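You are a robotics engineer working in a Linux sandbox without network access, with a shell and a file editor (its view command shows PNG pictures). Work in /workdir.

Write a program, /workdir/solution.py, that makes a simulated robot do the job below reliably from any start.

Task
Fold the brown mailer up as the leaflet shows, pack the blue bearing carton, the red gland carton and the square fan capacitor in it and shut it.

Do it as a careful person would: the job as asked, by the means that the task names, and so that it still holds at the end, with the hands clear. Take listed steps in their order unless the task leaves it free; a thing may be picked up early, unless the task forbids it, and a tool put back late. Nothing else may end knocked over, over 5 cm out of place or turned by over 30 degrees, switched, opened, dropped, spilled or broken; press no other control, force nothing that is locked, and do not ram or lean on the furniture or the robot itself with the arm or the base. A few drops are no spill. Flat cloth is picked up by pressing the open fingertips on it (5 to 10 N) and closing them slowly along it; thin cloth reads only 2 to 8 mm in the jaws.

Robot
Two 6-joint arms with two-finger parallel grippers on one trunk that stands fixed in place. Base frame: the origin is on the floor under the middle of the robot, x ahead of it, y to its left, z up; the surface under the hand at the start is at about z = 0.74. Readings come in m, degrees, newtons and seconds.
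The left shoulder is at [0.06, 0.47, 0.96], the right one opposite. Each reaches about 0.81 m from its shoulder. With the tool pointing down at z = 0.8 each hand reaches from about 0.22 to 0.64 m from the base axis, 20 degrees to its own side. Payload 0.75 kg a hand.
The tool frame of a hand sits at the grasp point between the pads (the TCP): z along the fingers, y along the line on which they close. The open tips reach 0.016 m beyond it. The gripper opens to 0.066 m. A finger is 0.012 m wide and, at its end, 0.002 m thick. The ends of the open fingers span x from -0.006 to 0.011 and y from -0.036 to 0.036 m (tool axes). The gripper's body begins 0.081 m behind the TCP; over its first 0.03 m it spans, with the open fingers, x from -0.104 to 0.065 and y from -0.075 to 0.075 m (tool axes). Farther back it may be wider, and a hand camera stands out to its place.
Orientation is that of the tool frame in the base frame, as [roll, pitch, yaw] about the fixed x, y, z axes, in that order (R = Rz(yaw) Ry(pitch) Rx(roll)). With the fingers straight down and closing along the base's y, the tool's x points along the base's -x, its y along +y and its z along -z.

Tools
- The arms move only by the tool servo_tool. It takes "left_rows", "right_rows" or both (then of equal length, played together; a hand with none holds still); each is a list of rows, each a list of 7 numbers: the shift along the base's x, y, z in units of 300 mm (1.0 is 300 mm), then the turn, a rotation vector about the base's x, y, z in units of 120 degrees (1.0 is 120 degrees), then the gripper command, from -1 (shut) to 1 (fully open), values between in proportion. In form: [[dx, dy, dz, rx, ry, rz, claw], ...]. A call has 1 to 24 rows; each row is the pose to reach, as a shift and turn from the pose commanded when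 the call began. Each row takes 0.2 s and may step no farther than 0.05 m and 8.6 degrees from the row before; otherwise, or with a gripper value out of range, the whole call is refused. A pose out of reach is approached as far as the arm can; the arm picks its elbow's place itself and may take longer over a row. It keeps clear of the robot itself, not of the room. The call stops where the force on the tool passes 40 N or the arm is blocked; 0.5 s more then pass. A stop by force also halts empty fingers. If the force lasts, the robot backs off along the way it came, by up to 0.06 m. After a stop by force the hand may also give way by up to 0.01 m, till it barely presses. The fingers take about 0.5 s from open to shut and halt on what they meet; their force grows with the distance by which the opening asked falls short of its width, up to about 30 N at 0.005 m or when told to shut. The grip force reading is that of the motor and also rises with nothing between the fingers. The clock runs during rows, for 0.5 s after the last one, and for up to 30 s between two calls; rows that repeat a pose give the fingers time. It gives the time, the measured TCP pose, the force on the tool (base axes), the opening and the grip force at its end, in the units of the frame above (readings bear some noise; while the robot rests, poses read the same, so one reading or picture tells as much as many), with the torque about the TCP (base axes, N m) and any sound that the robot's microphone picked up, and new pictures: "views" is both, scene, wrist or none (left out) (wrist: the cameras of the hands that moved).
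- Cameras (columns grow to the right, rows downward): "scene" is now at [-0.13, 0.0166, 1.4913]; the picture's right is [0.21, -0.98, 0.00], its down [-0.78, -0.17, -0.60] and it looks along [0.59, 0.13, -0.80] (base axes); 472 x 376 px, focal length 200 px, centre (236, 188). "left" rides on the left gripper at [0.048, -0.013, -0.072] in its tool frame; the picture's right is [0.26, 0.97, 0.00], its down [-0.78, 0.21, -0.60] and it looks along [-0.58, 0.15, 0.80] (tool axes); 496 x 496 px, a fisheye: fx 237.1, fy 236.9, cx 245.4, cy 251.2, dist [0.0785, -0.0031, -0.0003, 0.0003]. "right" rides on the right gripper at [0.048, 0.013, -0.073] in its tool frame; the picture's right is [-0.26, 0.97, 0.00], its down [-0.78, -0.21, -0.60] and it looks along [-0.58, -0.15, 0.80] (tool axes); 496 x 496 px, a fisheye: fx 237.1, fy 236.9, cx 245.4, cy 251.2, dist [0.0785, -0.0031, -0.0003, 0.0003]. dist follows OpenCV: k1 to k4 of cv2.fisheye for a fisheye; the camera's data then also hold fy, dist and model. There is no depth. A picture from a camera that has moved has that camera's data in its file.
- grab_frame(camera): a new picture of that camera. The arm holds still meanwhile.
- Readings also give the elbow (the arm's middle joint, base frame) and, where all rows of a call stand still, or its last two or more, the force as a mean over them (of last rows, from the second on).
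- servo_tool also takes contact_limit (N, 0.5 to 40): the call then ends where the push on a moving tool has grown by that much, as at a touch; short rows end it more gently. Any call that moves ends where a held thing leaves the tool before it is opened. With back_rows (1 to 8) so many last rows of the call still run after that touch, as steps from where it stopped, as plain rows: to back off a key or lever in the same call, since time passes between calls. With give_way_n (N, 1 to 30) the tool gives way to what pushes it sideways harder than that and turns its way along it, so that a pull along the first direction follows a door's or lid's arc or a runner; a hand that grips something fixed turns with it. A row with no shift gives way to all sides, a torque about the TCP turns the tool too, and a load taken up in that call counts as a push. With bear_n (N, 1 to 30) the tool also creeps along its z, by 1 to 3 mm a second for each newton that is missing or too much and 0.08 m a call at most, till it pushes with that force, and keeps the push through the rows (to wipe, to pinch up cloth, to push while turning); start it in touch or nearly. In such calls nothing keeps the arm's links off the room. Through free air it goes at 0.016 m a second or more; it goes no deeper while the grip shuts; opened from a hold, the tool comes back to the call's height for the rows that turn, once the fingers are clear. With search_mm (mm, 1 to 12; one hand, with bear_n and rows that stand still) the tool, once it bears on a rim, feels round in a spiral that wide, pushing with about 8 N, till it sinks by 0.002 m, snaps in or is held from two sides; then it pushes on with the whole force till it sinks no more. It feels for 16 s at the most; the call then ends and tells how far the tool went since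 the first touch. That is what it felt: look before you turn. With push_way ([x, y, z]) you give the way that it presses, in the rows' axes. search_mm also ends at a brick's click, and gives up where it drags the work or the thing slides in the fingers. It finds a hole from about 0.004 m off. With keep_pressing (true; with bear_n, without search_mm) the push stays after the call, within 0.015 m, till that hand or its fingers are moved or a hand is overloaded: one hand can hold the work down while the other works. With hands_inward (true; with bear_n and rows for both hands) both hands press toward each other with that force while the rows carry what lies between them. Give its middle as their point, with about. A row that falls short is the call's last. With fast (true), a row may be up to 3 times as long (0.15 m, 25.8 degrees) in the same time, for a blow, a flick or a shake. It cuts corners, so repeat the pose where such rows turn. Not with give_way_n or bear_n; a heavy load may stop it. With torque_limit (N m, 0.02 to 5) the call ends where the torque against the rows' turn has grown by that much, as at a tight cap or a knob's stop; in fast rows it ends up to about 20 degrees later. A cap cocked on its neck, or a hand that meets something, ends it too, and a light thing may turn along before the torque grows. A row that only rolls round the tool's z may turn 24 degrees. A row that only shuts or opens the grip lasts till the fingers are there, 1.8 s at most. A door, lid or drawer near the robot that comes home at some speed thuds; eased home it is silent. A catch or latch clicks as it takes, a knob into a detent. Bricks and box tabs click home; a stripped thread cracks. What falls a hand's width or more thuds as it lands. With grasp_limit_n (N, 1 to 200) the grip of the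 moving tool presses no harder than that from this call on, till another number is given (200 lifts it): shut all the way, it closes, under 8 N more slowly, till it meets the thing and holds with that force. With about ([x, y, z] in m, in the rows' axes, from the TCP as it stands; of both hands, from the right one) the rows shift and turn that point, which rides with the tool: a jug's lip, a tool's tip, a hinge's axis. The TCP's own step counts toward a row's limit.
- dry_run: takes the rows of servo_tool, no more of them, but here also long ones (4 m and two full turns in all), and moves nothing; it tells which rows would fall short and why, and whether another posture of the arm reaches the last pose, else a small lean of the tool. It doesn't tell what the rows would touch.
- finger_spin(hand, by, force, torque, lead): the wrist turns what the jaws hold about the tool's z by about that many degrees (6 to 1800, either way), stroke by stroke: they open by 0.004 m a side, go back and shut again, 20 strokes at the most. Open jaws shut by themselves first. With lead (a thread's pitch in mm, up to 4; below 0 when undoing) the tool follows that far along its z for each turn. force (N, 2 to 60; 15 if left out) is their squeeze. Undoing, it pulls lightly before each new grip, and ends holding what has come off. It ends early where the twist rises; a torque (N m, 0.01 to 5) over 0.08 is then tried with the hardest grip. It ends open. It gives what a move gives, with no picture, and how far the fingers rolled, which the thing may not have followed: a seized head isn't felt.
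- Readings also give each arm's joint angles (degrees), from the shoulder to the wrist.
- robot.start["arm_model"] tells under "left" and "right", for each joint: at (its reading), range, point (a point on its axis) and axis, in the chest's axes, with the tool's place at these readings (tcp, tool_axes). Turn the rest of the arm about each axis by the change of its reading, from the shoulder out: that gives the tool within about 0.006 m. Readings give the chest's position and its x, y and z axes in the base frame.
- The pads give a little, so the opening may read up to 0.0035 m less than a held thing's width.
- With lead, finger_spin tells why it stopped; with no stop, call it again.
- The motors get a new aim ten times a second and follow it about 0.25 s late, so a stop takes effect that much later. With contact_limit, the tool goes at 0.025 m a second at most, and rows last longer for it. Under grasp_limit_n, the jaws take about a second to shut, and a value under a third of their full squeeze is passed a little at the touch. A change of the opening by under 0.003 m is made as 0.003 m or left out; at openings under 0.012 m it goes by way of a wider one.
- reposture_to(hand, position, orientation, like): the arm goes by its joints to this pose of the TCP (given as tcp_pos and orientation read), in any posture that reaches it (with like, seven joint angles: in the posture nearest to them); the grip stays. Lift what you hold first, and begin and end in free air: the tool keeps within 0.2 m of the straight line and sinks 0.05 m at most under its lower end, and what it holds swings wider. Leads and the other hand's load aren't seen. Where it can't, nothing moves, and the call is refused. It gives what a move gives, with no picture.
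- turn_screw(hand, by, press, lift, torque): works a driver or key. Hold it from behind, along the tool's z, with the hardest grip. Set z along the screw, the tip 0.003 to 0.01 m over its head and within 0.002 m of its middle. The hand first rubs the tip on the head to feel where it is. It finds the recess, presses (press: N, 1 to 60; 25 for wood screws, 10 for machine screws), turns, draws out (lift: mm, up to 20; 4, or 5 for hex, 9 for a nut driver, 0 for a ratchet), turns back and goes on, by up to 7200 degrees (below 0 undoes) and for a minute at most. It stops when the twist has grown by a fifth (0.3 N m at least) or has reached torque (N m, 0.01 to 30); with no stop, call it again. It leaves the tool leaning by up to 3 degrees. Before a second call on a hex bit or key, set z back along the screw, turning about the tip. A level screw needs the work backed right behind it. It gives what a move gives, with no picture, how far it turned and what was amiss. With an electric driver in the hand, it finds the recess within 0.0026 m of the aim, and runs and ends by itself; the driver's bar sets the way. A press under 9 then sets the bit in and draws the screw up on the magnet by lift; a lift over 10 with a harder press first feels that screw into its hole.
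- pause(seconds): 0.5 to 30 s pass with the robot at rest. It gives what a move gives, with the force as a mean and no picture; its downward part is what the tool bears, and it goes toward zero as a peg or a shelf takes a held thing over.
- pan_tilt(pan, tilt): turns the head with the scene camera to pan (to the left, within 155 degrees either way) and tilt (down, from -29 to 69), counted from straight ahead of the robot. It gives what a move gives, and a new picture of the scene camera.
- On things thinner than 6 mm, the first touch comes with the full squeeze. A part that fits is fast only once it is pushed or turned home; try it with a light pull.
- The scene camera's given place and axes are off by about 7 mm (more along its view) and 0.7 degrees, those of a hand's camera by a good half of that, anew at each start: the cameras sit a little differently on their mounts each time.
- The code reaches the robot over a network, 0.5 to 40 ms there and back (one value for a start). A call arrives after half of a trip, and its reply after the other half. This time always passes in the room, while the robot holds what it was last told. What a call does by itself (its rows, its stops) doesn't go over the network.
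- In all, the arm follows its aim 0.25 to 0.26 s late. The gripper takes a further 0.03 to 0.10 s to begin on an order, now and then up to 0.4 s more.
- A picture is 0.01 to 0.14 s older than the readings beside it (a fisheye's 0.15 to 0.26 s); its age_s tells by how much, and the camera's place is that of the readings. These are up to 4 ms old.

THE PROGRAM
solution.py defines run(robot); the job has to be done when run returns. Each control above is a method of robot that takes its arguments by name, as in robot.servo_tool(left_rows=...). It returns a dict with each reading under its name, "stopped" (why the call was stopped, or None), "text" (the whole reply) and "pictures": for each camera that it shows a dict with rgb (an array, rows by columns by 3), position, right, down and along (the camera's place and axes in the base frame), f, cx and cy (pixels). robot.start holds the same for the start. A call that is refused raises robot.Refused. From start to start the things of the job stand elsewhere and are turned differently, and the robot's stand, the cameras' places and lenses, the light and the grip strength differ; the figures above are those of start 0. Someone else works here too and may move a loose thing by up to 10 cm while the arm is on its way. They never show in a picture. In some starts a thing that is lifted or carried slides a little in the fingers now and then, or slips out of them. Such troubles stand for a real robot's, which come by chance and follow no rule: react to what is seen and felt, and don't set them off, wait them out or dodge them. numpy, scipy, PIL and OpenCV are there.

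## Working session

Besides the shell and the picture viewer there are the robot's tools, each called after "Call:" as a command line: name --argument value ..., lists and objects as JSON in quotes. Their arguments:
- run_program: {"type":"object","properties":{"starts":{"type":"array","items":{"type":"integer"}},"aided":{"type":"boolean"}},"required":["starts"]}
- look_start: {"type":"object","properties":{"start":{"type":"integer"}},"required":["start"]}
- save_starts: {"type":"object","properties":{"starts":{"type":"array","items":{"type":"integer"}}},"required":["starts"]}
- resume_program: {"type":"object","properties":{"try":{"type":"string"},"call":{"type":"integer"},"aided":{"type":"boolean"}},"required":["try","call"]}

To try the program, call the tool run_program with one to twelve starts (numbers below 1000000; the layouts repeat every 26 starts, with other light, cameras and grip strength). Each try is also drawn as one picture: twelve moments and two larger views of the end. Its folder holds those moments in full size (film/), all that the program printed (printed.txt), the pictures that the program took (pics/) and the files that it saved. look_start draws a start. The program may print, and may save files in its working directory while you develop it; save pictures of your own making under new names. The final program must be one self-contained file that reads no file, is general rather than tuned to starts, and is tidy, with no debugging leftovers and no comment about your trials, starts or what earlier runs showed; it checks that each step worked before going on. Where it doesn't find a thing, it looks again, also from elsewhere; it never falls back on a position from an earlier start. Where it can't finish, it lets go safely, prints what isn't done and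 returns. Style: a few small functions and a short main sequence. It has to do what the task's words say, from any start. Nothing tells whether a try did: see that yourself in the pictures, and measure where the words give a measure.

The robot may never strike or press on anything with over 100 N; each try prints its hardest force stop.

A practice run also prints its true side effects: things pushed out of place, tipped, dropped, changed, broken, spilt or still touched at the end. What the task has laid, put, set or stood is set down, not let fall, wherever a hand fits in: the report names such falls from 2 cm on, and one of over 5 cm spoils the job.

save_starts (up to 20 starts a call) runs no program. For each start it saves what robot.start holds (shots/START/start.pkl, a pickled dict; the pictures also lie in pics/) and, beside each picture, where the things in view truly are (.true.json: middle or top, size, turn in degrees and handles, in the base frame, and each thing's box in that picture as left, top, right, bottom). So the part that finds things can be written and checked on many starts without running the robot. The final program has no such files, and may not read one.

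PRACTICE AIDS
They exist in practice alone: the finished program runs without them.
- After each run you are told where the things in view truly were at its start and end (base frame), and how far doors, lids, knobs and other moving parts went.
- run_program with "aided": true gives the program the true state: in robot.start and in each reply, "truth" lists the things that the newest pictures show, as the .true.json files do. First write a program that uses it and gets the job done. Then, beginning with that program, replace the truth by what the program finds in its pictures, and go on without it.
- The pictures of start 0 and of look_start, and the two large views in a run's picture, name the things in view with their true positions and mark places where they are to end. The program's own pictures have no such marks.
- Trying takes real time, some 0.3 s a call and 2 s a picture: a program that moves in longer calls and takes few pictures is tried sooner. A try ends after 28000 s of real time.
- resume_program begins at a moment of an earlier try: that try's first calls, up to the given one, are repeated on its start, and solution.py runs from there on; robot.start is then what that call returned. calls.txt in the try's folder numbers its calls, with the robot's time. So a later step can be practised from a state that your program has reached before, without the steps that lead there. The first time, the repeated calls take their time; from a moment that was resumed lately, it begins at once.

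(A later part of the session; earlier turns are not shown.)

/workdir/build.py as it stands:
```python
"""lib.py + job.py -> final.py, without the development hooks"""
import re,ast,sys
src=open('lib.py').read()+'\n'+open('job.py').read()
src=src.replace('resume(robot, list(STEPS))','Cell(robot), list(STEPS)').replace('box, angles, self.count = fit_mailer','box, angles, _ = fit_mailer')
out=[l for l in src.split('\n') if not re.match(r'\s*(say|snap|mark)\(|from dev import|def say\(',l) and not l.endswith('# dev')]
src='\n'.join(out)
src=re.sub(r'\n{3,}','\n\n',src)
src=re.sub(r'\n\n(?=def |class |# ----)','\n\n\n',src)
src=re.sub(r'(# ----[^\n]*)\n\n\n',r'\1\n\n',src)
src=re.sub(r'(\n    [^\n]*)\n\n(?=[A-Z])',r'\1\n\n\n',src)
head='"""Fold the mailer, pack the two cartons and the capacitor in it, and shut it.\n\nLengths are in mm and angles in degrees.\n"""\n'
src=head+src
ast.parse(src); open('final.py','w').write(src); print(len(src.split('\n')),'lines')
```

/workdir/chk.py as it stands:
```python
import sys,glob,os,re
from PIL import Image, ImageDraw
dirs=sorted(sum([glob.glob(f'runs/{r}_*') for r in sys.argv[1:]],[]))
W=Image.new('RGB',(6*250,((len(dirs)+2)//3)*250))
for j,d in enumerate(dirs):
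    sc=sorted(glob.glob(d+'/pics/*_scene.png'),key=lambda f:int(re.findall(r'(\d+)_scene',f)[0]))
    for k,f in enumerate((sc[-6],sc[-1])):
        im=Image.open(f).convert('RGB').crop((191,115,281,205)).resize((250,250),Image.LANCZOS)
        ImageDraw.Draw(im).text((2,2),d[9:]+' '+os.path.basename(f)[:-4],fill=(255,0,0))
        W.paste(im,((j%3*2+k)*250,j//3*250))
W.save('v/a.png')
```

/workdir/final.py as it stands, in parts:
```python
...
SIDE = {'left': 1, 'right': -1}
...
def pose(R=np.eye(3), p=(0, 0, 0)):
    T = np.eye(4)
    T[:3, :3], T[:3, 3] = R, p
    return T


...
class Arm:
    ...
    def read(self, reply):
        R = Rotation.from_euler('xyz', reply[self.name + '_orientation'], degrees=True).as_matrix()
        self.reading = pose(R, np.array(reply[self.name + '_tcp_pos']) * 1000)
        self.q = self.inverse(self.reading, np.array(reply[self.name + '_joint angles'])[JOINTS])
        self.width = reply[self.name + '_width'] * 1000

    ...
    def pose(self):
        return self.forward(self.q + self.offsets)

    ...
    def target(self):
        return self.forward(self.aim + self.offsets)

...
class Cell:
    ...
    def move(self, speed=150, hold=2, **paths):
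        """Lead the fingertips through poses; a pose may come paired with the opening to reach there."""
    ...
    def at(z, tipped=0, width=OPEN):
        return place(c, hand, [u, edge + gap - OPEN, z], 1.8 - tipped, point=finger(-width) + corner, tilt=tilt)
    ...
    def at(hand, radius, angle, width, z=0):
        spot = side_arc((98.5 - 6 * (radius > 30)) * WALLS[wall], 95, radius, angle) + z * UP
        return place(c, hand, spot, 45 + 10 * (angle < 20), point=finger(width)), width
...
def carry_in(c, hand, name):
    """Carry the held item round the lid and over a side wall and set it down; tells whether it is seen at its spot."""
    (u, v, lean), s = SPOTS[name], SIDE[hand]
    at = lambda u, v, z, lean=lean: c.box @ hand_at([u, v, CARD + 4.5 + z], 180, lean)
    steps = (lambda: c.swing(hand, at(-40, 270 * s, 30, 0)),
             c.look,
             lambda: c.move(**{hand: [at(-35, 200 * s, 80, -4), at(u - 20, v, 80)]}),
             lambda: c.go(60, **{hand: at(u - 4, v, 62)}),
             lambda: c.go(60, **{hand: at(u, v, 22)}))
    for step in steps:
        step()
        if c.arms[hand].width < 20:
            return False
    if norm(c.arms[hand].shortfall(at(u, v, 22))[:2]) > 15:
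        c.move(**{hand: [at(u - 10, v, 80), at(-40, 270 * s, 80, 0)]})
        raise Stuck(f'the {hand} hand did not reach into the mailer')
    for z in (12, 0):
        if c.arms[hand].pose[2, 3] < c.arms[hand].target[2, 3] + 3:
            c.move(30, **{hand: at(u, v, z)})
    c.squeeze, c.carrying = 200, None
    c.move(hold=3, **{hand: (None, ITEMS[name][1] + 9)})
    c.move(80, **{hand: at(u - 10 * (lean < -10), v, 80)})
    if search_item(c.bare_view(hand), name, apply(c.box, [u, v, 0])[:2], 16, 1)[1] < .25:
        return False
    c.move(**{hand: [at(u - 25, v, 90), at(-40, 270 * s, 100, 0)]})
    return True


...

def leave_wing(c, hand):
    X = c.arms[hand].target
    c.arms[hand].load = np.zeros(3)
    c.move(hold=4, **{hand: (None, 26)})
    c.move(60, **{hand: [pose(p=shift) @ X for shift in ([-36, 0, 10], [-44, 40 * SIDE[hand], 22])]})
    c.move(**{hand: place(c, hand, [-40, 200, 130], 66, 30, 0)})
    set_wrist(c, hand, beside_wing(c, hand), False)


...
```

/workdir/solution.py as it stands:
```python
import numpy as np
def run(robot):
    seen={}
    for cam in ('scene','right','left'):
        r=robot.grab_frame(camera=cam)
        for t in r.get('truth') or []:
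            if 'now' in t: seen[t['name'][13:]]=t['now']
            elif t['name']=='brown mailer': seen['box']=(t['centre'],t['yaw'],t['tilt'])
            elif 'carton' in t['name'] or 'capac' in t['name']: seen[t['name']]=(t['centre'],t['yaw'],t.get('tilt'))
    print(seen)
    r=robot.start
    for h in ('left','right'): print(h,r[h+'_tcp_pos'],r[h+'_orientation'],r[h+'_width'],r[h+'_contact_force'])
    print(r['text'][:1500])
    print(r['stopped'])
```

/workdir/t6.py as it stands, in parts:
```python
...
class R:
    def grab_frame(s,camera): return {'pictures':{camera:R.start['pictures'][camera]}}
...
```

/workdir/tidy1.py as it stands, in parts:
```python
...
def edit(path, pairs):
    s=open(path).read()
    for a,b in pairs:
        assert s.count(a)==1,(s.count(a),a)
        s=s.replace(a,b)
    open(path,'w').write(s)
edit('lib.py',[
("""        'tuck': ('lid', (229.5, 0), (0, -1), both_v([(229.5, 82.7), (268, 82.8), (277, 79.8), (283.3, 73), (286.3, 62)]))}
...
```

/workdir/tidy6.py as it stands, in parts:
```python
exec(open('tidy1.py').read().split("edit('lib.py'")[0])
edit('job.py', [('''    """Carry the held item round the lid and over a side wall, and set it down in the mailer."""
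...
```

Call:
resume_program --try "077_start5211" --call 583 --aided true

```text
start 5211: the program ran to its end; ended at 920 s after 3 calls; force stops 0; side effects: spares bearing is still touched; picture: runs/083_start5211/film.png
truly, at the start (base frame, m): brown mailer middle [0.318, 0.008, 0.741], turned -100.0 degrees; blue bearing carton middle [0.398, 0.419, 0.748], turned 154.0 degrees; brown mailer inside top [0.322, 0.007, 0.743], turned -100.0 degrees; red gland carton middle [0.505, 0.319, 0.749], turned 122.0 degrees; square fan capacitor middle [0.366, -0.311, 0.748], turned -84.0 degrees; brown mailer right outer wall middle [0.295, -0.12, 0.741], turned to -0.0 degrees (shut 90.0, open 0.0); brown mailer right front ear middle [0.211, -0.094, 0.741], turned to -0.0 degrees (shut 90.0, open 0.0); brown mailer left inner wall middle [0.354, 0.204, 0.741], turned to 0.0 degrees (shut 90.0, open 0.0); brown mailer front wall middle [0.232, 0.024, 0.741], turned to 0.0 degrees (shut 90.0, open 0.0); brown mailer right wall top middle [0.289, -0.154, 0.741], turned to 0.0 degrees (shut 90.0, open 0.0); brown mailer left wall top middle [0.348, 0.17, 0.741], turned to 0.0 degrees (shut 90.0, open 0.0); brown mailer right back ear middle [0.382, -0.125, 0.741], turned to 0.0 degrees (shut 90.0, open 0.0); brown mailer back wall middle [0.405, -0.008, 0.741], turned to -0.0 degrees (shut 90.0, open 0.0); brown mailer left outer wall middle [0.341, 0.136, 0.741], turned to -0.0 degrees (shut 90.0, open 0.0); brown mailer right inner wall middle [0.282, -0.188, 0.741], turned to 0.0 degrees (shut 90.0, open 0.0); brown mailer left front ear middle [0.254, 0.142, 0.741], turned to -0.0 degrees (shut 90.0, open 0.0)
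truly, at the end (base frame, m): brown mailer middle [0.36, -0.004, 0.741], turned -91.0 degrees; blue bearing carton middle [0.345, -0.037, 0.776], turned -2.0 degrees; brown mailer inside top [0.364, -0.004, 0.743], turned -91.0 degrees; red gland carton middle [0.335, 0.485, 0.749], turned 122.0 degrees; square fan capacitor middle [0.401, -0.445, 0.748], turned -80.0 degrees; brown mailer front wall middle [0.304, -0.003, 0.773], turned to 89.4 degrees (shut 90.0, open 0.0); brown mailer right inner wall middle [0.36, -0.095, 0.773], turned to 89.0 degrees (shut 90.0, open 0.0); brown mailer right wall top middle [0.36, -0.099, 0.805], turned to 90.4 degrees (shut 90.0, open 0.0); brown mailer right outer wall middle [0.36, -0.103, 0.773], turned to 89.6 degrees (shut 90.0, open 0.0); brown mailer right back ear middle [0.391, -0.099, 0.772], turned to 89.5 degrees (shut 90.0, open 0.0); brown mailer back wall middle [0.417, -0.004, 0.773], turned to 89.4 degrees (shut 90.0, open 0.0); brown mailer lid middle [0.418, -0.004, 0.859], turned to 0.0 degrees (shut 90.0, open 0.0); brown mailer left inner wall middle [0.361, 0.087, 0.774], turned to 92.0 degrees (shut 90.0, open 0.0); brown mailer right lid wing middle [0.417, -0.115, 0.86], turned to 1.0 degrees (shut 90.0, open 0.0); brown mailer left wall top middle [0.361, 0.091, 0.805], turned to 87.3 degrees (shut 90.0, open 0.0); brown mailer left outer wall middle [0.361, 0.095, 0.773], turned to 89.6 degrees (shut 90.0, open 0.0)
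truly, parts that move: brown mailer right outer wall turns from 90 (shut) to 0 (open) degrees: -0 at the start, -0.1 to 90.5 on the way, 89.6 at the end; brown mailer right front ear turns from 90 (shut) to 0 (open) degrees: -0 at the start, -75.3 to 172 on the way, 89.5 at the end; brown mailer left inner wall turns from 90 (shut) to 0 (open) degrees: 0 at the start, 0 to 111.5 on the way, 92 at the end; brown mailer front wall turns from 90 (shut) to 0 (open) degrees: 0 at the start, -0.1 to 161.2 on the way, 89.4 at the end; brown mailer right wall top turns from 90 (shut) to 0 (open) degrees: 0 at the start, -0.4 to 99.5 on the way, 90.4 at the end; brown mailer left wall top turns from 90 (shut) to 0 (open) degrees: 0 at the start, 0 to 99.3 on the way, 87.3 at the end; brown mailer right back ear turns from 90 (shut) to 0 (open) degrees: 0 at the start, -33.6 to 172 on the way, 89.5 at the end; brown mailer back wall turns from 90 (shut) to 0 (open) degrees: -0 at the start, -0 to 150.1 on the way, 89.4 at the end
{'box': ([0.36, -0.004, 0.741], -91.0, 0), 'blue bearing carton': ([0.345, -0.037, 0.776], -2.0, 0), 'red gland carton': ([0.335, 0.485, 0.749], 122.0, 0), 'square fan capacitor': ([0.401, -0.445, 0.748], -80.0, 0), 'front wall': 89.4, 'right inner wall': 89.0, 'right front ear': 89.5, 'right wall top': 90.4, 'right outer wall': 89.6, 'right back ear': 89.5, 'back wall': 89.4, 'lid': 0.0, 'left inner wall': 92.0, 'left front ear': 89.5, 'right lid wing': 1.0, 'left wall top': 87.3, 'left outer wall': 89.6}
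left [0.3374, -0.0423, 0.7913] [177.0, -3.5, 1.9] 0.0455 [-6.2, 11.7, -2.9]
right [0.3294, -0.4547, 0.9852] [176.9, 1.2, -164.2] 0.0661 [1.8, 0.6, -0.5]
t: 920.0
left_tcp_pos: [0.3374, -0.0423, 0.7913]
left_orientation: [177.0, -3.5, 1.9]
left_contact_force: [-6.2, 11.7, -2.9]
left_mean force: [-5.7, 11.06, -2.46]
left_moment: [-0.35, -0.09, 0.04]
left_width: 0.0455
left_grip_force: 15.5
left_joint angles: [62.2, 55.7, 0.0, 51.6, -2.0, 68.4, -115.4]
left_elbow: [0.191, 0.2209, 1.08]
right_tcp_pos: [0.3294, -0.4547, 0.9852]
right_orientation: [176.9, 1.2, -164.2]
right_contact_force: [1.8, 0.6, -0.5]
right_mean force: [2.66, 0.52, -0.76]
right_moment: [0.06, 0.01, 0.0]
right_width: 0.0661
right_grip_force: 0.1
right_joint angles: [0.8, -15.0, 0.0, 120.6, 3.4, 74.2, -16.1]
right_elbow: [0.04, -0.47, 1.2651]
left joints allow a turn about the tool's z of: [60.0, -290.0]
chest position: [0.0001, 0.0001, 0.96]
chest axes: [[1.0, 0.0, 0.0], [0.0, 1.0, 0.0], [0.0, 0.0, 1.0]]
head pan, tilt: [-0.1, 53.9]
None
```

```bash
cd /workdir && cat > v3.py <<'EOF'
import sys,glob,numpy as np
from PIL import Image
ds=sys.argv[1:]
W=Image.new('RGB',(1500,500*len(ds)))
for j,d in enumerate(ds):
    fs=sorted(glob.glob(f'runs/{d}_start*/pics/*.png'),key=lambda f:int(f.split('/')[-1].split('_')[0]))
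    sc=[f for f in fs if 'scene' in f][-1]; l=[f for f in fs if 'left' in f][-1]; r=[f for f in fs if 'right' in f][-1]
    W.paste(Image.open(sc).convert('RGB').crop((161,85,311,235)).resize((500,500),Image.LANCZOS),(0,500*j))
    for k,f in enumerate((l,r)):
        a=np.asarray(Image.open(f).convert('RGB'))/255.
        W.paste(Image.fromarray((a**.7*255).astype('uint8')),(500+500*k,500*j))
W.save('v/a.png')
EOF
python3 v3.py 083
```

```text
(no output)
```

View /workdir/v/a.png

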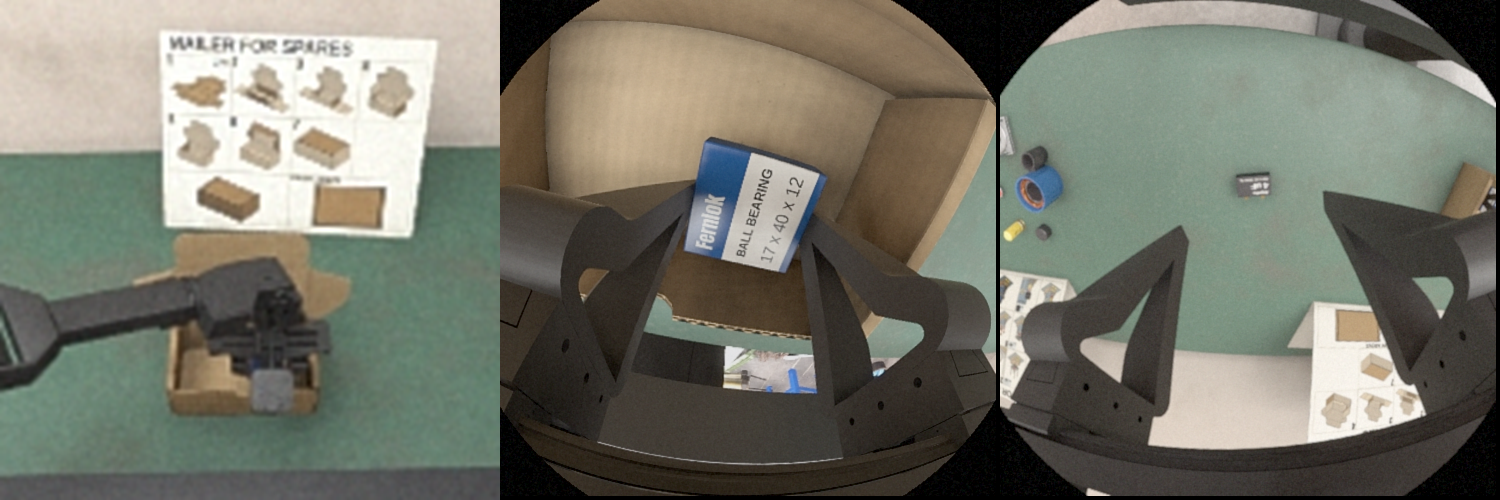

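```bash
cd /workdir && cp final_076.py solution.py && cp job.py job_076.py && cp lib.py lib_076.py && cat > tidy7.py <<'EOF'
exec(open('tidy1.py').read().split("edit('lib.py'")[0])
edit('job.py', [
("""    for z in (12, 0):
        if c.arms[hand].pose[2, 3] < c.arms[hand].target[2, 3] + 3:
            c.move(30, **{hand: at(u, v, z)})
""",
"""    lag = lambda: (c.arms[hand].pose - c.arms[hand].target)[2, 3]
    free = max(lag(), 0)
    for z in (12, 0):
        if lag() < free + 3:
            c.move(30, **{hand: at(u, v, z)})
"""),
("""def leave_wing(c, hand):
    X = c.arms[hand].target
    c.arms[hand].load = np.zeros(3)
    c.move(hold=4, **{hand: (None, 26)})
    c.move(60, **{hand: [pose(p=shift) @ X for shift in ([-36, 0, 10], [-44, 40 * SIDE[hand], 22])]})
""",
"""def leave_wing(c, hand):
    \"\"\"Draw the fingers well back in the wing's plane before going sideways, so that the inner one can't hook it.\"\"\"
    X = c.arms[hand].target
    c.arms[hand].load = np.zeros(3)
    c.move(hold=4, **{hand: (None, 26)})
    for shift in ([-62, 0, 18], [-62, 44 * SIDE[hand], 28]):
        c.move(60, **{hand: pose(p=shift) @ X})
"""),
])
EOF
python3 tidy7.py && diff job_076.py job.py; cp sol_main.py solution.py; RUN=063_start20 UNTIL=14 python3 fake.py s13 -v 2>&1 | tail -30; python3 build.py && cp final.py solution.py
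```

```text
588a589,590
>     lag = lambda: (c.arms[hand].pose - c.arms[hand].target)[2, 3]
>     free = max(lag(), 0)
590c592
<         if c.arms[hand].pose[2, 3] < c.arms[hand].target[2, 3] + 3:
---
>         if lag() < free + 3:
698a701
>     """Draw the fingers well back in the wing's plane before going sideways, so that the inner one can't hook it."""
702c705,706
<     c.move(60, **{hand: [pose(p=shift) @ X for shift in ([-36, 0, 10], [-44, 40 * SIDE[hand], 22])]})
---
>     for shift in ([-62, 0, 18], [-62, 44 * SIDE[hand], 28]):
>         c.move(60, **{hand: pose(p=shift) @ X})
  leave_wing:704 {'r finger/tuck': 0}
  leave_wing:706 {'r plate wrist': 14, 'r finger/tuck': 1}
  leave_wing:707 {'r dq': 14}
  set_wrist:59 {'r q6': 2}
  leave_wing:704 {'l finger/tuck': 0}
  leave_wing:706 {'l plate wrist': 14, 'l finger/tuck': 1}
  leave_wing:707 {'l dq': 15}
  set_wrist:59 {'l q6': 2}
  back_stop:733 {'l finger/back': 8, 'l finger/lid': 7}
  back_stop:734 {'l finger/back': 0, 'l finger/lid': 0}
  tuck_in:742 {'r finger/tuck': 0, 'r finger/lid': 0}
  tuck_in:744 {'r finger/lid': 0, 'r finger/tuck': 0, 'r fish/lid': 8, 'r fish/tuck': 2}
  tuck_in:745 {'r finger/lid': 0, 'r finger/tuck': 0, 'r fish/lid': 6, 'r fish/tuck': 0, 'r rail/lid': 6, 'r rail/tuck': 4}
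  press:89 {'r finger/lid': 0, 'r finger/tuck': 0, 'r rail/lid': 6, 'r rail/tuck': 4, 'r fish/lid': 6, 'r fish/tuck': 0}
  press:89 {'r finger/lid': 0, 'r finger/tuck': 0, 'r rail/lid': 6, 'r rail/tuck': 4, 'r fish/lid': 6, 'r fish/tuck': 0}
  press:89 {'r finger/lid': 0, 'r finger/tuck': 0, 'r rail/lid': 6, 'r rail/tuck': 4, 'r fish/lid': 6, 'r fish/tuck': 0}
  press:89 {'r finger/lid': 0, 'r finger/tuck': 0, 'r rail/lid': 6, 'r rail/tuck': 4, 'r fish/lid': 6, 'r fish/tuck': 0}
  tuck_in:753 {'r finger/lid': 0, 'r finger/tuck': 0}
MARK s14 57
1591 lines
```

```bash
cd /workdir && cat > probe_leave.py <<'EOF'
import numpy as np
def show(robot,r):
    seen={}
    for cam in ('scene','right'):
        g=robot.grab_frame(camera=cam)
        for t in g.get('truth') or []:
            if t['name']=='brown mailer': seen['box']=(t['centre'],t['yaw'],t['tilt'])
            elif 'blue' in t['name']: seen['blue']=t['centre']
            elif t['name']=='brown mailer lid': seen['lid']=t['now']
    print(seen,r['right_tcp_pos'],r['right_width'],r['right_contact_force'],r['stopped'],'reach' in r['text'])
def run(robot):
    for shift,n in (([-62,0,18],6),([0,-44,10],4),([35,-70,25],4)):
        rows=[[*(np.array(shift)*min(k,n)/n/300),0,0,0,26/33-1] for k in range(1,n+3)]
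        show(robot,robot.servo_tool(right_rows=rows))
EOF
cp probe_leave.py solution.py
```

```text
(no output)
```

Call:
resume_program --try "077_start5202" --call 755 --aided true

```text
start 5202: the program ran to its end; ended at 1239 s after 9 calls; force stops 0; side effects: spares box left dust is still touched; picture: runs/084_start5202/film.png
truly, at the start (base frame, m): brown mailer middle [0.265, 0.025, 0.741], turned -108.0 degrees; blue bearing carton middle [0.446, 0.383, 0.748], turned -71.0 degrees; brown mailer inside top [0.269, 0.024, 0.743], turned -108.0 degrees; red gland carton middle [0.489, 0.257, 0.749], turned -172.0 degrees; square fan capacitor middle [0.387, -0.239, 0.748], turned -104.0 degrees; brown mailer right back ear middle [0.31, -0.116, 0.741], turned to 0.0 degrees (shut 90.0, open 0.0); brown mailer right lid wing middle [0.397, -0.135, 0.741], turned to 0.0 degrees (shut 90.0, open 0.0); brown mailer back wall middle [0.349, -0.003, 0.741], turned to -0.0 degrees (shut 90.0, open 0.0); brown mailer lid middle [0.431, -0.03, 0.741], turned to -0.0 degrees (shut 90.0, open 0.0); brown mailer right outer wall middle [0.224, -0.098, 0.741], turned to -0.0 degrees (shut 90.0, open 0.0); brown mailer right wall top middle [0.213, -0.132, 0.741], turned to 0.0 degrees (shut 90.0, open 0.0); brown mailer right inner wall middle [0.203, -0.164, 0.741], turned to 0.0 degrees (shut 90.0, open 0.0); brown mailer tuck flap middle [0.51, -0.056, 0.741], turned to -0.0 degrees (shut 90.0, open 0.0); brown mailer right front ear middle [0.145, -0.062, 0.741], turned to -0.0 degrees (shut 90.0, open 0.0); brown mailer left lid wing middle [0.466, 0.074, 0.741], turned to 0.0 degrees (shut 90.0, open 0.0); brown mailer left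 back ear middle [0.385, 0.111, 0.741], turned to 0.0 degrees (shut 90.0, open 0.0)
truly, at the end (base frame, m): brown mailer middle [0.415, 0.001, 0.742], turned -96.0 degrees; blue bearing carton middle [0.388, -0.028, 0.751], turned 84.0 degrees; brown mailer inside top [0.419, 0.001, 0.743], turned -96.0 degrees; red gland carton middle [0.396, 0.037, 0.752], turned -6.0 degrees; square fan capacitor middle [0.439, -0.003, 0.752], turned 88.0 degrees; brown mailer left lid wing middle [0.421, 0.088, 0.823], turned to 90.6 degrees (shut 90.0, open 0.0); brown mailer left wall top middle [0.424, 0.096, 0.805], turned to 83.1 degrees (shut 90.0, open 0.0); brown mailer left front ear middle [0.393, 0.099, 0.772], turned to 89.5 degrees (shut 90.0, open 0.0); brown mailer left inner wall middle [0.424, 0.092, 0.775], turned to 96.2 degrees (shut 90.0, open 0.0); brown mailer left outer wall middle [0.425, 0.099, 0.773], turned to 89.6 degrees (shut 90.0, open 0.0); brown mailer left back ear middle [0.455, 0.093, 0.772], turned to 89.5 degrees (shut 90.0, open 0.0); brown mailer lid middle [0.428, 0.0, 0.841], turned to 48.3 degrees (shut 90.0, open 0.0); brown mailer tuck flap middle [0.359, 0.006, 0.872], turned to 48.2 degrees (shut 90.0, open 0.0); brown mailer front wall middle [0.359, 0.007, 0.773], turned to 89.5 degrees (shut 90.0, open 0.0); brown mailer back wall middle [0.471, -0.004, 0.774], turned to 91.2 degrees (shut 90.0, open 0.0); brown mailer right lid wing middle [0.404, -0.086, 0.823], turned to 88.0 degrees (shut 90.0, open 0.0)
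truly, parts that move: brown mailer right back ear turns from 90 (shut) to 0 (open) degrees: 0 at the start, 0 to 0 on the way, 0 at the end; brown mailer right lid wing turns from 90 (shut) to 0 (open) degrees: 0 at the start, 0 to 88.1 on the way, 88 at the end; brown mailer back wall turns from 90 (shut) to 0 (open) degrees: -0 at the start, -0 to 91.2 on the way, 91.2 at the end; brown mailer lid turns from 90 (shut) to 0 (open) degrees: -0 at the start, -0 to 48.8 on the way, 48.3 at the end; brown mailer right outer wall turns from 90 (shut) to 0 (open) degrees: -0 at the start, -0 to 89.6 on the way, 89.6 at the end; brown mailer right wall top turns from 90 (shut) to 0 (open) degrees: 0 at the start, 0 to 90.1 on the way, 90.1 at the end; brown mailer right inner wall turns from 90 (shut) to 0 (open) degrees: 0 at the start, 0 to 0 on the way, 0 at the end; brown mailer tuck flap turns from 90 (shut) to 0 (open) degrees: -0 at the start, -0 to 48.8 on the way, 48.2 at the end
{'box': ([0.415, 0.001, 0.742], -96.0, 0), 'blue': [0.388, -0.028, 0.751], 'lid': 48.5} [0.3204, -0.061, 0.8519] 0.0257 [2.5, 9.9, -10.0] None False
{'box': ([0.415, 0.001, 0.742], -96.0, 0), 'blue': [0.388, -0.028, 0.751], 'lid': 48.4} [0.3191, -0.1034, 0.8646] 0.0257 [1.0, 9.4, -9.4] None False
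{'box': ([0.415, 0.001, 0.742], -96.0, 0), 'blue': [0.388, -0.028, 0.751], 'lid': 48.3} [0.3533, -0.1721, 0.894] 0.0257 [2.1, 9.0, -9.8] None False
```

```bash
cd /workdir && cp final.py solution.py
```

```text
(no output)
```

Call:
run_program --starts '[7802,7807,7808,7809,7810,7812]'

```text
start 7802: the program ran to its end; ended at 1378 s after 859 calls; force stops 0; side effects: none; picture: runs/085_start7802/film.png
truly, at the start (base frame, m): brown mailer middle [0.265, 0.025, 0.741], turned -108.0 degrees; blue bearing carton middle [0.446, 0.383, 0.748], turned -71.0 degrees; brown mailer inside top [0.269, 0.024, 0.743], turned -108.0 degrees; red gland carton middle [0.489, 0.257, 0.749], turned -172.0 degrees; square fan capacitor middle [0.387, -0.239, 0.748], turned -104.0 degrees; brown mailer right back ear middle [0.31, -0.116, 0.741], turned to 0.0 degrees (shut 90.0, open 0.0); brown mailer right lid wing middle [0.397, -0.135, 0.741], turned to 0.0 degrees (shut 90.0, open 0.0); brown mailer back wall middle [0.349, -0.003, 0.741], turned to -0.0 degrees (shut 90.0, open 0.0); brown mailer lid middle [0.431, -0.03, 0.741], turned to -0.0 degrees (shut 90.0, open 0.0); brown mailer right outer wall middle [0.224, -0.098, 0.741], turned to -0.0 degrees (shut 90.0, open 0.0); brown mailer left inner wall middle [0.328, 0.214, 0.741], turned to 0.0 degrees (shut 90.0, open 0.0); brown mailer right wall top middle [0.213, -0.132, 0.741], turned to 0.0 degrees (shut 90.0, open 0.0); brown mailer right inner wall middle [0.203, -0.164, 0.741], turned to 0.0 degrees (shut 90.0, open 0.0); brown mailer left wall top middle [0.317, 0.181, 0.741], turned to 0.0 degrees (shut 90.0, open 0.0); brown mailer tuck flap middle [0.51, -0.056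, 0.741], turned to -0.0 degrees (shut 90.0, open 0.0); brown mailer left back ear middle [0.385, 0.112, 0.741], turned to 0.0 degrees (shut 90.0, open 0.0)
truly, at the end (base frame, m): blue motor stator middle [0.338, -0.74, 0.765], turned -90.0 degrees; brown mailer left wall top middle [0.414, 0.096, 0.805], turned to 85.3 degrees (shut 90.0, open 0.0); brown mailer right wall top middle [0.404, -0.094, 0.805], turned to 84.9 degrees (shut 90.0, open 0.0); brown mailer left outer wall middle [0.414, 0.1, 0.773], turned to 89.6 degrees (shut 90.0, open 0.0); brown mailer left lid wing middle [0.415, 0.088, 0.779], turned to 89.0 degrees (shut 90.0, open 0.0); brown mailer right outer wall middle [0.404, -0.097, 0.773], turned to 89.6 degrees (shut 90.0, open 0.0); brown mailer right inner wall middle [0.404, -0.09, 0.774], turned to 94.5 degrees (shut 90.0, open 0.0); drive end shield middle [0.265, -0.83, 0.779], turned -90.0 degrees
truly, parts that move: brown mailer right back ear turns from 90 (shut) to 0 (open) degrees: 0 at the start, -34.8 to 172 on the way, 89.5 at the end; brown mailer right lid wing turns from 90 (shut) to 0 (open) degrees: 0 at the start, -1.4 to 94.6 on the way, 89 at the end; brown mailer back wall turns from 90 (shut) to 0 (open) degrees: -0 at the start, -0.2 to 150 on the way, 91 at the end; brown mailer lid turns from 90 (shut) to 0 (open) degrees: -0 at the start, -1.3 to 91.4 on the way, 91.4 at the end; brown mailer right outer wall turns from 90 (shut) to 0 (open) degrees: -0 at the start, -0.2 to 90.4 on the way, 89.6 at the end; brown mailer left inner wall turns from 90 (shut) to 0 (open) degrees: 0 at the start, 0 to 110.8 on the way, 94 at the end; brown mailer right wall top turns from 90 (shut) to 0 (open) degrees: 0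 at the start, 0 to 99.5 on the way, 84.9 at the end; brown mailer right inner wall turns from 90 (shut) to 0 (open) degrees: 0 at the start, 0 to 107.8 on the way, 94.5 at the end

start 7807: the program ran to its end; ended at 1354 s after 828 calls; force stops 0; side effects: none; picture: runs/085_start7807/film.png
truly, at the start (base frame, m): brown mailer middle [0.309, 0.089, 0.741], turned -80.0 degrees; blue bearing carton middle [0.272, 0.487, 0.748], turned 62.0 degrees; brown mailer inside top [0.313, 0.09, 0.743], turned -80.0 degrees; red gland carton middle [0.478, 0.32, 0.749], turned -165.0 degrees; square fan capacitor middle [0.406, -0.389, 0.748], turned 164.0 degrees; brown mailer right outer wall middle [0.332, -0.039, 0.741], turned to -0.0 degrees (shut 90.0, open 0.0); brown mailer right front ear middle [0.245, -0.044, 0.741], turned to -0.0 degrees (shut 90.0, open 0.0); brown mailer right wall top middle [0.338, -0.073, 0.741], turned to 0.0 degrees (shut 90.0, open 0.0); brown mailer right inner wall middle [0.344, -0.107, 0.741], turned to 0.0 degrees (shut 90.0, open 0.0); brown mailer front wall middle [0.222, 0.074, 0.741], turned to 0.0 degrees (shut 90.0, open 0.0); brown mailer right back ear middle [0.415, -0.013, 0.741], turned to 0.0 degrees (shut 90.0, open 0.0); brown mailer back wall middle [0.396, 0.105, 0.741], turned to -0.0 degrees (shut 90.0, open 0.0); brown mailer left lid wing middle [0.461, 0.229, 0.741], turned to 0.0 degrees (shut 90.0, open 0.0); brown mailer left back ear middle [0.373, 0.223, 0.741], turned to 0.0 degrees (shut 90.0, open 0.0); brown mailer left inner wall middle [0.274, 0.285, 0.741], turned to 0.0 degrees (shut 90.0, open 0.0); brown mailer right lid wing middle [0.5, 0.012, 0.741], turned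 to 0.0 degrees (shut 90.0, open 0.0)
truly, at the end (base frame, m): blue motor stator middle [0.388, -0.74, 0.765], turned -90.0 degrees; brown mailer left wall top middle [0.416, 0.103, 0.805], turned to 89.4 degrees (shut 90.0, open 0.0); brown mailer left outer wall middle [0.416, 0.106, 0.773], turned to 89.6 degrees (shut 90.0, open 0.0); brown mailer right wall top middle [0.413, -0.088, 0.805], turned to 86.4 degrees (shut 90.0, open 0.0); brown mailer left lid wing middle [0.417, 0.095, 0.779], turned to 89.0 degrees (shut 90.0, open 0.0); brown mailer right outer wall middle [0.413, -0.091, 0.773], turned to 89.6 degrees (shut 90.0, open 0.0); drive end shield middle [0.315, -0.83, 0.779], turned -90.0 degrees; brown mailer right inner wall middle [0.413, -0.084, 0.774], turned to 93.0 degrees (shut 90.0, open 0.0)
truly, parts that move: brown mailer right outer wall turns from 90 (shut) to 0 (open) degrees: -0 at the start, -0.9 to 90.5 on the way, 89.6 at the end; brown mailer right front ear turns from 90 (shut) to 0 (open) degrees: -0 at the start, -76.5 to 172 on the way, 89.5 at the end; brown mailer right wall top turns from 90 (shut) to 0 (open) degrees: 0 at the start, -0.2 to 99.3 on the way, 86.4 at the end; brown mailer right inner wall turns from 90 (shut) to 0 (open) degrees: 0 at the start, 0 to 105.6 on the way, 93 at the end; brown mailer front wall turns from 90 (shut) to 0 (open) degrees: 0 at the start, -0.7 to 161.6 on the way, 89.2 at the end; brown mailer right back ear turns from 90 (shut) to 0 (open) degrees: 0 at the start, -39.9 to 170.7 on the way, 89.5 at the end; brown mailer back wall turns from 90 (shut) to 0 (open) degrees: -0 at the start, -0.1 to 149.8 on the way, 91.1 at the end; brown mailer left lid wing turns from 90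 (shut) to 0 (open) degrees: 0 at the start, -0.5 to 94.6 on the way, 89 at the end

start 7808: the program ran to its end; ended at 1305 s after 786 calls; force stops 0; side effects: none; picture: runs/085_start7808/film.png
truly, at the start (base frame, m): brown mailer middle [0.255, -0.003, 0.741], turned -81.0 degrees; blue bearing carton middle [0.395, 0.201, 0.748], turned 101.0 degrees; brown mailer inside top [0.259, -0.003, 0.743], turned -81.0 degrees; red gland carton middle [0.298, 0.27, 0.749], turned -120.0 degrees; square fan capacitor middle [0.271, -0.356, 0.748], turned 176.0 degrees; brown mailer right outer wall middle [0.276, -0.132, 0.741], turned to -0.0 degrees (shut 90.0, open 0.0); brown mailer right wall top middle [0.281, -0.166, 0.741], turned to 0.0 degrees (shut 90.0, open 0.0); brown mailer right back ear middle [0.359, -0.108, 0.741], turned to 0.0 degrees (shut 90.0, open 0.0); brown mailer right front ear middle [0.188, -0.135, 0.741], turned to -0.0 degrees (shut 90.0, open 0.0); brown mailer back wall middle [0.342, 0.011, 0.741], turned to -0.0 degrees (shut 90.0, open 0.0); brown mailer right inner wall middle [0.287, -0.2, 0.741], turned to 0.0 degrees (shut 90.0, open 0.0); brown mailer front wall middle [0.168, -0.017, 0.741], turned to 0.0 degrees (shut 90.0, open 0.0); brown mailer left outer wall middle [0.234, 0.125, 0.741], turned to -0.0 degrees (shut 90.0, open 0.0); brown mailer left back ear middle [0.321, 0.129, 0.741], turned to 0.0 degrees (shut 90.0, open 0.0); brown mailer left wall top middle [0.228, 0.16, 0.741], turned to 0.0 degrees (shut 90.0, open 0.0); brown mailer left inner wall middle [0.223, 0.193, 0.741], turned to 0.0 degrees (shut 90.0, open 0.0)
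truly, at the end (base frame, m): brown mailer left wall top middle [0.416, 0.1, 0.805], turned to 86.5 degrees (shut 90.0, open 0.0); brown mailer right wall top middle [0.412, -0.091, 0.805], turned to 86.7 degrees (shut 90.0, open 0.0); brown mailer left outer wall middle [0.416, 0.103, 0.773], turned to 89.6 degrees (shut 90.0, open 0.0); brown mailer left lid wing middle [0.417, 0.092, 0.779], turned to 89.0 degrees (shut 90.0, open 0.0); brown mailer right outer wall middle [0.412, -0.094, 0.773], turned to 89.6 degrees (shut 90.0, open 0.0); brown mailer right inner wall middle [0.412, -0.087, 0.774], turned to 92.7 degrees (shut 90.0, open 0.0); blue motor stator middle [0.338, -0.84, 0.765], turned -90.0 degrees
truly, parts that move: brown mailer right outer wall turns from 90 (shut) to 0 (open) degrees: -0 at the start, -0.3 to 90.5 on the way, 89.6 at the end; brown mailer right wall top turns from 90 (shut) to 0 (open) degrees: 0 at the start, 0 to 99.4 on the way, 86.7 at the end; brown mailer right back ear turns from 90 (shut) to 0 (open) degrees: 0 at the start, -34 to 169.3 on the way, 89.5 at the end; brown mailer right front ear turns from 90 (shut) to 0 (open) degrees: -0 at the start, -76 to 172 on the way, 89.5 at the end; brown mailer back wall turns from 90 (shut) to 0 (open) degrees: -0 at the start, -0.2 to 102.4 on the way, 91 at the end; brown mailer right inner wall turns from 90 (shut) to 0 (open) degrees: 0 at the start, 0 to 111 on the way, 92.7 at the end; brown mailer front wall turns from 90 (shut) to 0 (open) degrees: 0 at the start, -0.1 to 161.4 on the way, 89.3 at the end; brown mailer left outer wall turns from 90 (shut) to 0 (open) degrees: -0 at the start, -0.2 to 90.5 on the way, 89.6 at the end

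start 7809: the program ran to its end; ended at 1400 s after 847 calls; force stops 0; side effects: none; picture: runs/085_start7809/film.png
truly, at the start (base frame, m): brown mailer middle [0.342, -0.013, 0.741], turned -79.0 degrees; blue bearing carton middle [0.468, 0.253, 0.748], turned -180.0 degrees; brown mailer inside top [0.346, -0.013, 0.743], turned -79.0 degrees; red gland carton middle [0.367, 0.285, 0.749], turned 71.0 degrees; square fan capacitor middle [0.555, -0.319, 0.748], turned 101.0 degrees; brown mailer right outer wall middle [0.367, -0.141, 0.741], turned to -0.0 degrees (shut 90.0, open 0.0); brown mailer right front ear middle [0.28, -0.147, 0.741], turned to -0.0 degrees (shut 90.0, open 0.0); brown mailer right wall top middle [0.373, -0.175, 0.741], turned to 0.0 degrees (shut 90.0, open 0.0); brown mailer right inner wall middle [0.38, -0.209, 0.741], turned to 0.0 degrees (shut 90.0, open 0.0); brown mailer front wall middle [0.256, -0.03, 0.741], turned to 0.0 degrees (shut 90.0, open 0.0); brown mailer right back ear middle [0.45, -0.115, 0.741], turned to 0.0 degrees (shut 90.0, open 0.0); brown mailer back wall middle [0.429, 0.003, 0.741], turned to -0.0 degrees (shut 90.0, open 0.0); brown mailer left wall top middle [0.312, 0.149, 0.741], turned to 0.0 degrees (shut 90.0, open 0.0); brown mailer left outer wall middle [0.318, 0.114, 0.741], turned to -0.0 degrees (shut 90.0, open 0.0); brown mailer left inner wall middle [0.305, 0.182, 0.741], turned to 0.0 degrees (shut 90.0, open 0.0); brown mailer left back ear middle [0.405, 0.121, 0.741], turned to 0.0 degrees (shut 90.0, open 0.0)
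truly, at the end (base frame, m): brown mailer left wall top middle [0.419, 0.096, 0.805], turned to 84.9 degrees (shut 90.0, open 0.0); brown mailer right wall top middle [0.412, -0.094, 0.805], turned to 87.6 degrees (shut 90.0, open 0.0); brown mailer left outer wall middle [0.419, 0.1, 0.773], turned to 89.6 degrees (shut 90.0, open 0.0); brown mailer left lid wing middle [0.419, 0.088, 0.779], turned to 89.0 degrees (shut 90.0, open 0.0); brown mailer right outer wall middle [0.412, -0.097, 0.773], turned to 89.6 degrees (shut 90.0, open 0.0); brown mailer right inner wall middle [0.412, -0.09, 0.774], turned to 91.9 degrees (shut 90.0, open 0.0)
truly, parts that move: brown mailer right outer wall turns from 90 (shut) to 0 (open) degrees: -0 at the start, -0.2 to 90.5 on the way, 89.6 at the end; brown mailer right front ear turns from 90 (shut) to 0 (open) degrees: -0 at the start, -76.1 to 172 on the way, 89.5 at the end; brown mailer right wall top turns from 90 (shut) to 0 (open) degrees: 0 at the start, -0.2 to 99.5 on the way, 87.6 at the end; brown mailer right inner wall turns from 90 (shut) to 0 (open) degrees: 0 at the start, 0 to 111.1 on the way, 91.9 at the end; brown mailer front wall turns from 90 (shut) to 0 (open) degrees: 0 at the start, -0.1 to 161.7 on the way, 89.2 at the end; brown mailer right back ear turns from 90 (shut) to 0 (open) degrees: 0 at the start, -34.4 to 172 on the way, 89.5 at the end; brown mailer back wall turns from 90 (shut) to 0 (open) degrees: -0 at the start, -0.2 to 103.9 on the way, 91.2 at the end; brown mailer left wall top turns from 90 (shut) to 0 (open) degrees: 0 at the start, 0 to 99.4 on the way, 84.9 at the end

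start 7810: the program ran to its end; ended at 1338 s after 819 calls; force stops 0; side effects: none; picture: runs/085_start7810/film.png
truly, at the start (base frame, m): brown mailer middle [0.316, -0.047, 0.741], turned -68.0 degrees; blue bearing carton middle [0.38, 0.312, 0.748], turned 56.0 degrees; brown mailer inside top [0.32, -0.046, 0.743], turned -68.0 degrees; red gland carton middle [0.301, 0.25, 0.749], turned -106.0 degrees; square fan capacitor middle [0.38, -0.338, 0.748], turned 157.0 degrees; brown mailer left back ear middle [0.351, 0.096, 0.741], turned to 0.0 degrees (shut 90.0, open 0.0); brown mailer left wall top middle [0.254, 0.105, 0.741], turned to 0.0 degrees (shut 90.0, open 0.0); brown mailer left inner wall middle [0.241, 0.137, 0.741], turned to 0.0 degrees (shut 90.0, open 0.0); brown mailer left outer wall middle [0.267, 0.073, 0.741], turned to -0.0 degrees (shut 90.0, open 0.0); brown mailer left lid wing middle [0.437, 0.121, 0.741], turned to 0.0 degrees (shut 90.0, open 0.0); brown mailer right outer wall middle [0.366, -0.168, 0.741], turned to -0.0 degrees (shut 90.0, open 0.0); brown mailer right front ear middle [0.282, -0.191, 0.741], turned to -0.0 degrees (shut 90.0, open 0.0); brown mailer back wall middle [0.398, -0.014, 0.741], turned to -0.0 degrees (shut 90.0, open 0.0); brown mailer right wall top middle [0.379, -0.2, 0.741], turned to 0.0 degrees (shut 90.0, open 0.0); brown mailer left front ear middle [0.191, 0.031, 0.741], turned to -0.0 degrees (shut 90.0, open 0.0); brown mailer front wall middle [0.235, -0.081, 0.741], turned to 0.0 degrees (shut 90.0, open 0.0)
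truly, at the end (base frame, m): brown mailer right wall top middle [0.412, -0.092, 0.805], turned to 84.9 degrees (shut 90.0, open 0.0); brown mailer left wall top middle [0.417, 0.099, 0.805], turned to 85.2 degrees (shut 90.0, open 0.0); brown mailer right outer wall middle [0.412, -0.095, 0.773], turned to 89.6 degrees (shut 90.0, open 0.0); brown mailer left outer wall middle [0.417, 0.102, 0.773], turned to 89.6 degrees (shut 90.0, open 0.0); brown mailer right inner wall middle [0.412, -0.088, 0.774], turned to 94.5 degrees (shut 90.0, open 0.0); brown mailer left lid wing middle [0.418, 0.091, 0.779], turned to 89.0 degrees (shut 90.0, open 0.0); blue motor stator middle [0.338, -0.84, 0.765], turned -90.0 degrees
truly, parts that move: brown mailer left back ear turns from 90 (shut) to 0 (open) degrees: 0 at the start, -34.4 to 169.7 on the way, 89.5 at the end; brown mailer left wall top turns from 90 (shut) to 0 (open) degrees: 0 at the start, -3.4 to 98.1 on the way, 85.2 at the end; brown mailer left inner wall turns from 90 (shut) to 0 (open) degrees: 0 at the start, 0 to 109.6 on the way, 94.1 at the end; brown mailer left outer wall turns from 90 (shut) to 0 (open) degrees: -0 at the start, -0.5 to 90.6 on the way, 89.6 at the end; brown mailer left lid wing turns from 90 (shut) to 0 (open) degrees: 0 at the start, -2.6 to 93.8 on the way, 89 at the end; brown mailer right outer wall turns from 90 (shut) to 0 (open) degrees: -0 at the start, -0.3 to 90.5 on the way, 89.6 at the end; brown mailer right front ear turns from 90 (shut) to 0 (open) degrees: -0 at the start, -75.8 to 172 on the way, 89.5 at the end; brown mailer back wall turns from 90 (shut) to 0 (open) degrees: -0 at the start, -0.3 to 149.9 on the way, 91.1 at the end

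start 7812: the program ran to its end; ended at 1326 s after 798 calls; force stops 0; side effects: none; picture: runs/085_start7812/film.png
truly, at the start (base frame, m): brown mailer middle [0.346, -0.017, 0.741], turned -84.0 degrees; blue bearing carton middle [0.673, 0.179, 0.748], turned -92.0 degrees; brown mailer inside top [0.35, -0.017, 0.743], turned -84.0 degrees; red gland carton middle [0.477, 0.211, 0.749], turned 101.0 degrees; square fan capacitor middle [0.595, -0.32, 0.748], turned 16.0 degrees; brown mailer left inner wall middle [0.326, 0.181, 0.741], turned to 0.0 degrees (shut 90.0, open 0.0); brown mailer left wall top middle [0.33, 0.147, 0.741], turned to 0.0 degrees (shut 90.0, open 0.0); brown mailer left outer wall middle [0.333, 0.112, 0.741], turned to -0.0 degrees (shut 90.0, open 0.0); brown mailer left back ear middle [0.42, 0.111, 0.741], turned to 0.0 degrees (shut 90.0, open 0.0); brown mailer right outer wall middle [0.358, -0.146, 0.741], turned to -0.0 degrees (shut 90.0, open 0.0); brown mailer right front ear middle [0.271, -0.145, 0.741], turned to -0.0 degrees (shut 90.0, open 0.0); brown mailer right wall top middle [0.362, -0.181, 0.741], turned to 0.0 degrees (shut 90.0, open 0.0); brown mailer right back ear middle [0.443, -0.128, 0.741], turned to 0.0 degrees (shut 90.0, open 0.0); brown mailer right inner wall middle [0.365, -0.215, 0.741], turned to 0.0 degrees (shut 90.0, open 0.0); brown mailer front wall middle [0.258, -0.025, 0.741], turned to -0.0 degrees (shut 90.0, open 0.0); brown mailer left front ear middle [0.248, 0.094, 0.741], turned to -0.0 degrees (shut 90.0, open 0.0)
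truly, at the end (base frame, m): brown mailer left wall top middle [0.411, 0.103, 0.804], turned to 93.7 degrees (shut 90.0, open 0.0); brown mailer right wall top middle [0.408, -0.087, 0.805], turned to 88.4 degrees (shut 90.0, open 0.0); brown mailer left outer wall middle [0.411, 0.107, 0.773], turned to 89.6 degrees (shut 90.0, open 0.0); brown mailer left lid wing middle [0.412, 0.095, 0.779], turned to 89.0 degrees (shut 90.0, open 0.0); brown mailer right outer wall middle [0.408, -0.09, 0.773], turned to 89.6 degrees (shut 90.0, open 0.0); brown mailer right inner wall middle [0.408, -0.083, 0.774], turned to 91.0 degrees (shut 90.0, open 0.0)
truly, parts that move: brown mailer left inner wall turns from 90 (shut) to 0 (open) degrees: 0 at the start, 0 to 107.3 on the way, 85.7 at the end; brown mailer left wall top turns from 90 (shut) to 0 (open) degrees: 0 at the start, 0 to 98.3 on the way, 93.7 at the end; brown mailer left outer wall turns from 90 (shut) to 0 (open) degrees: -0 at the start, -0.3 to 90.5 on the way, 89.6 at the end; brown mailer left back ear turns from 90 (shut) to 0 (open) degrees: 0 at the start, -34.3 to 171.4 on the way, 89.5 at the end; brown mailer right outer wall turns from 90 (shut) to 0 (open) degrees: -0 at the start, -0.1 to 90.5 on the way, 89.6 at the end; brown mailer right front ear turns from 90 (shut) to 0 (open) degrees: -0 at the start, -75.8 to 171.8 on the way, 89.5 at the end; brown mailer right wall top turns from 90 (shut) to 0 (open) degrees: 0 at the start, -0.4 to 99.4 on the way, 88.4 at the end; brown mailer right back ear turns from 90 (shut) to 0 (open) degrees: 0 at the start, -34.1 to 169.3 on the way, 89.5 at the end
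```

```bash
cd /workdir && cp final.py final_085.py && cmp solution.py final_085.py; cat runs/085_*/printed.txt; python3 chk.py 085
```

```text
(no output)
```

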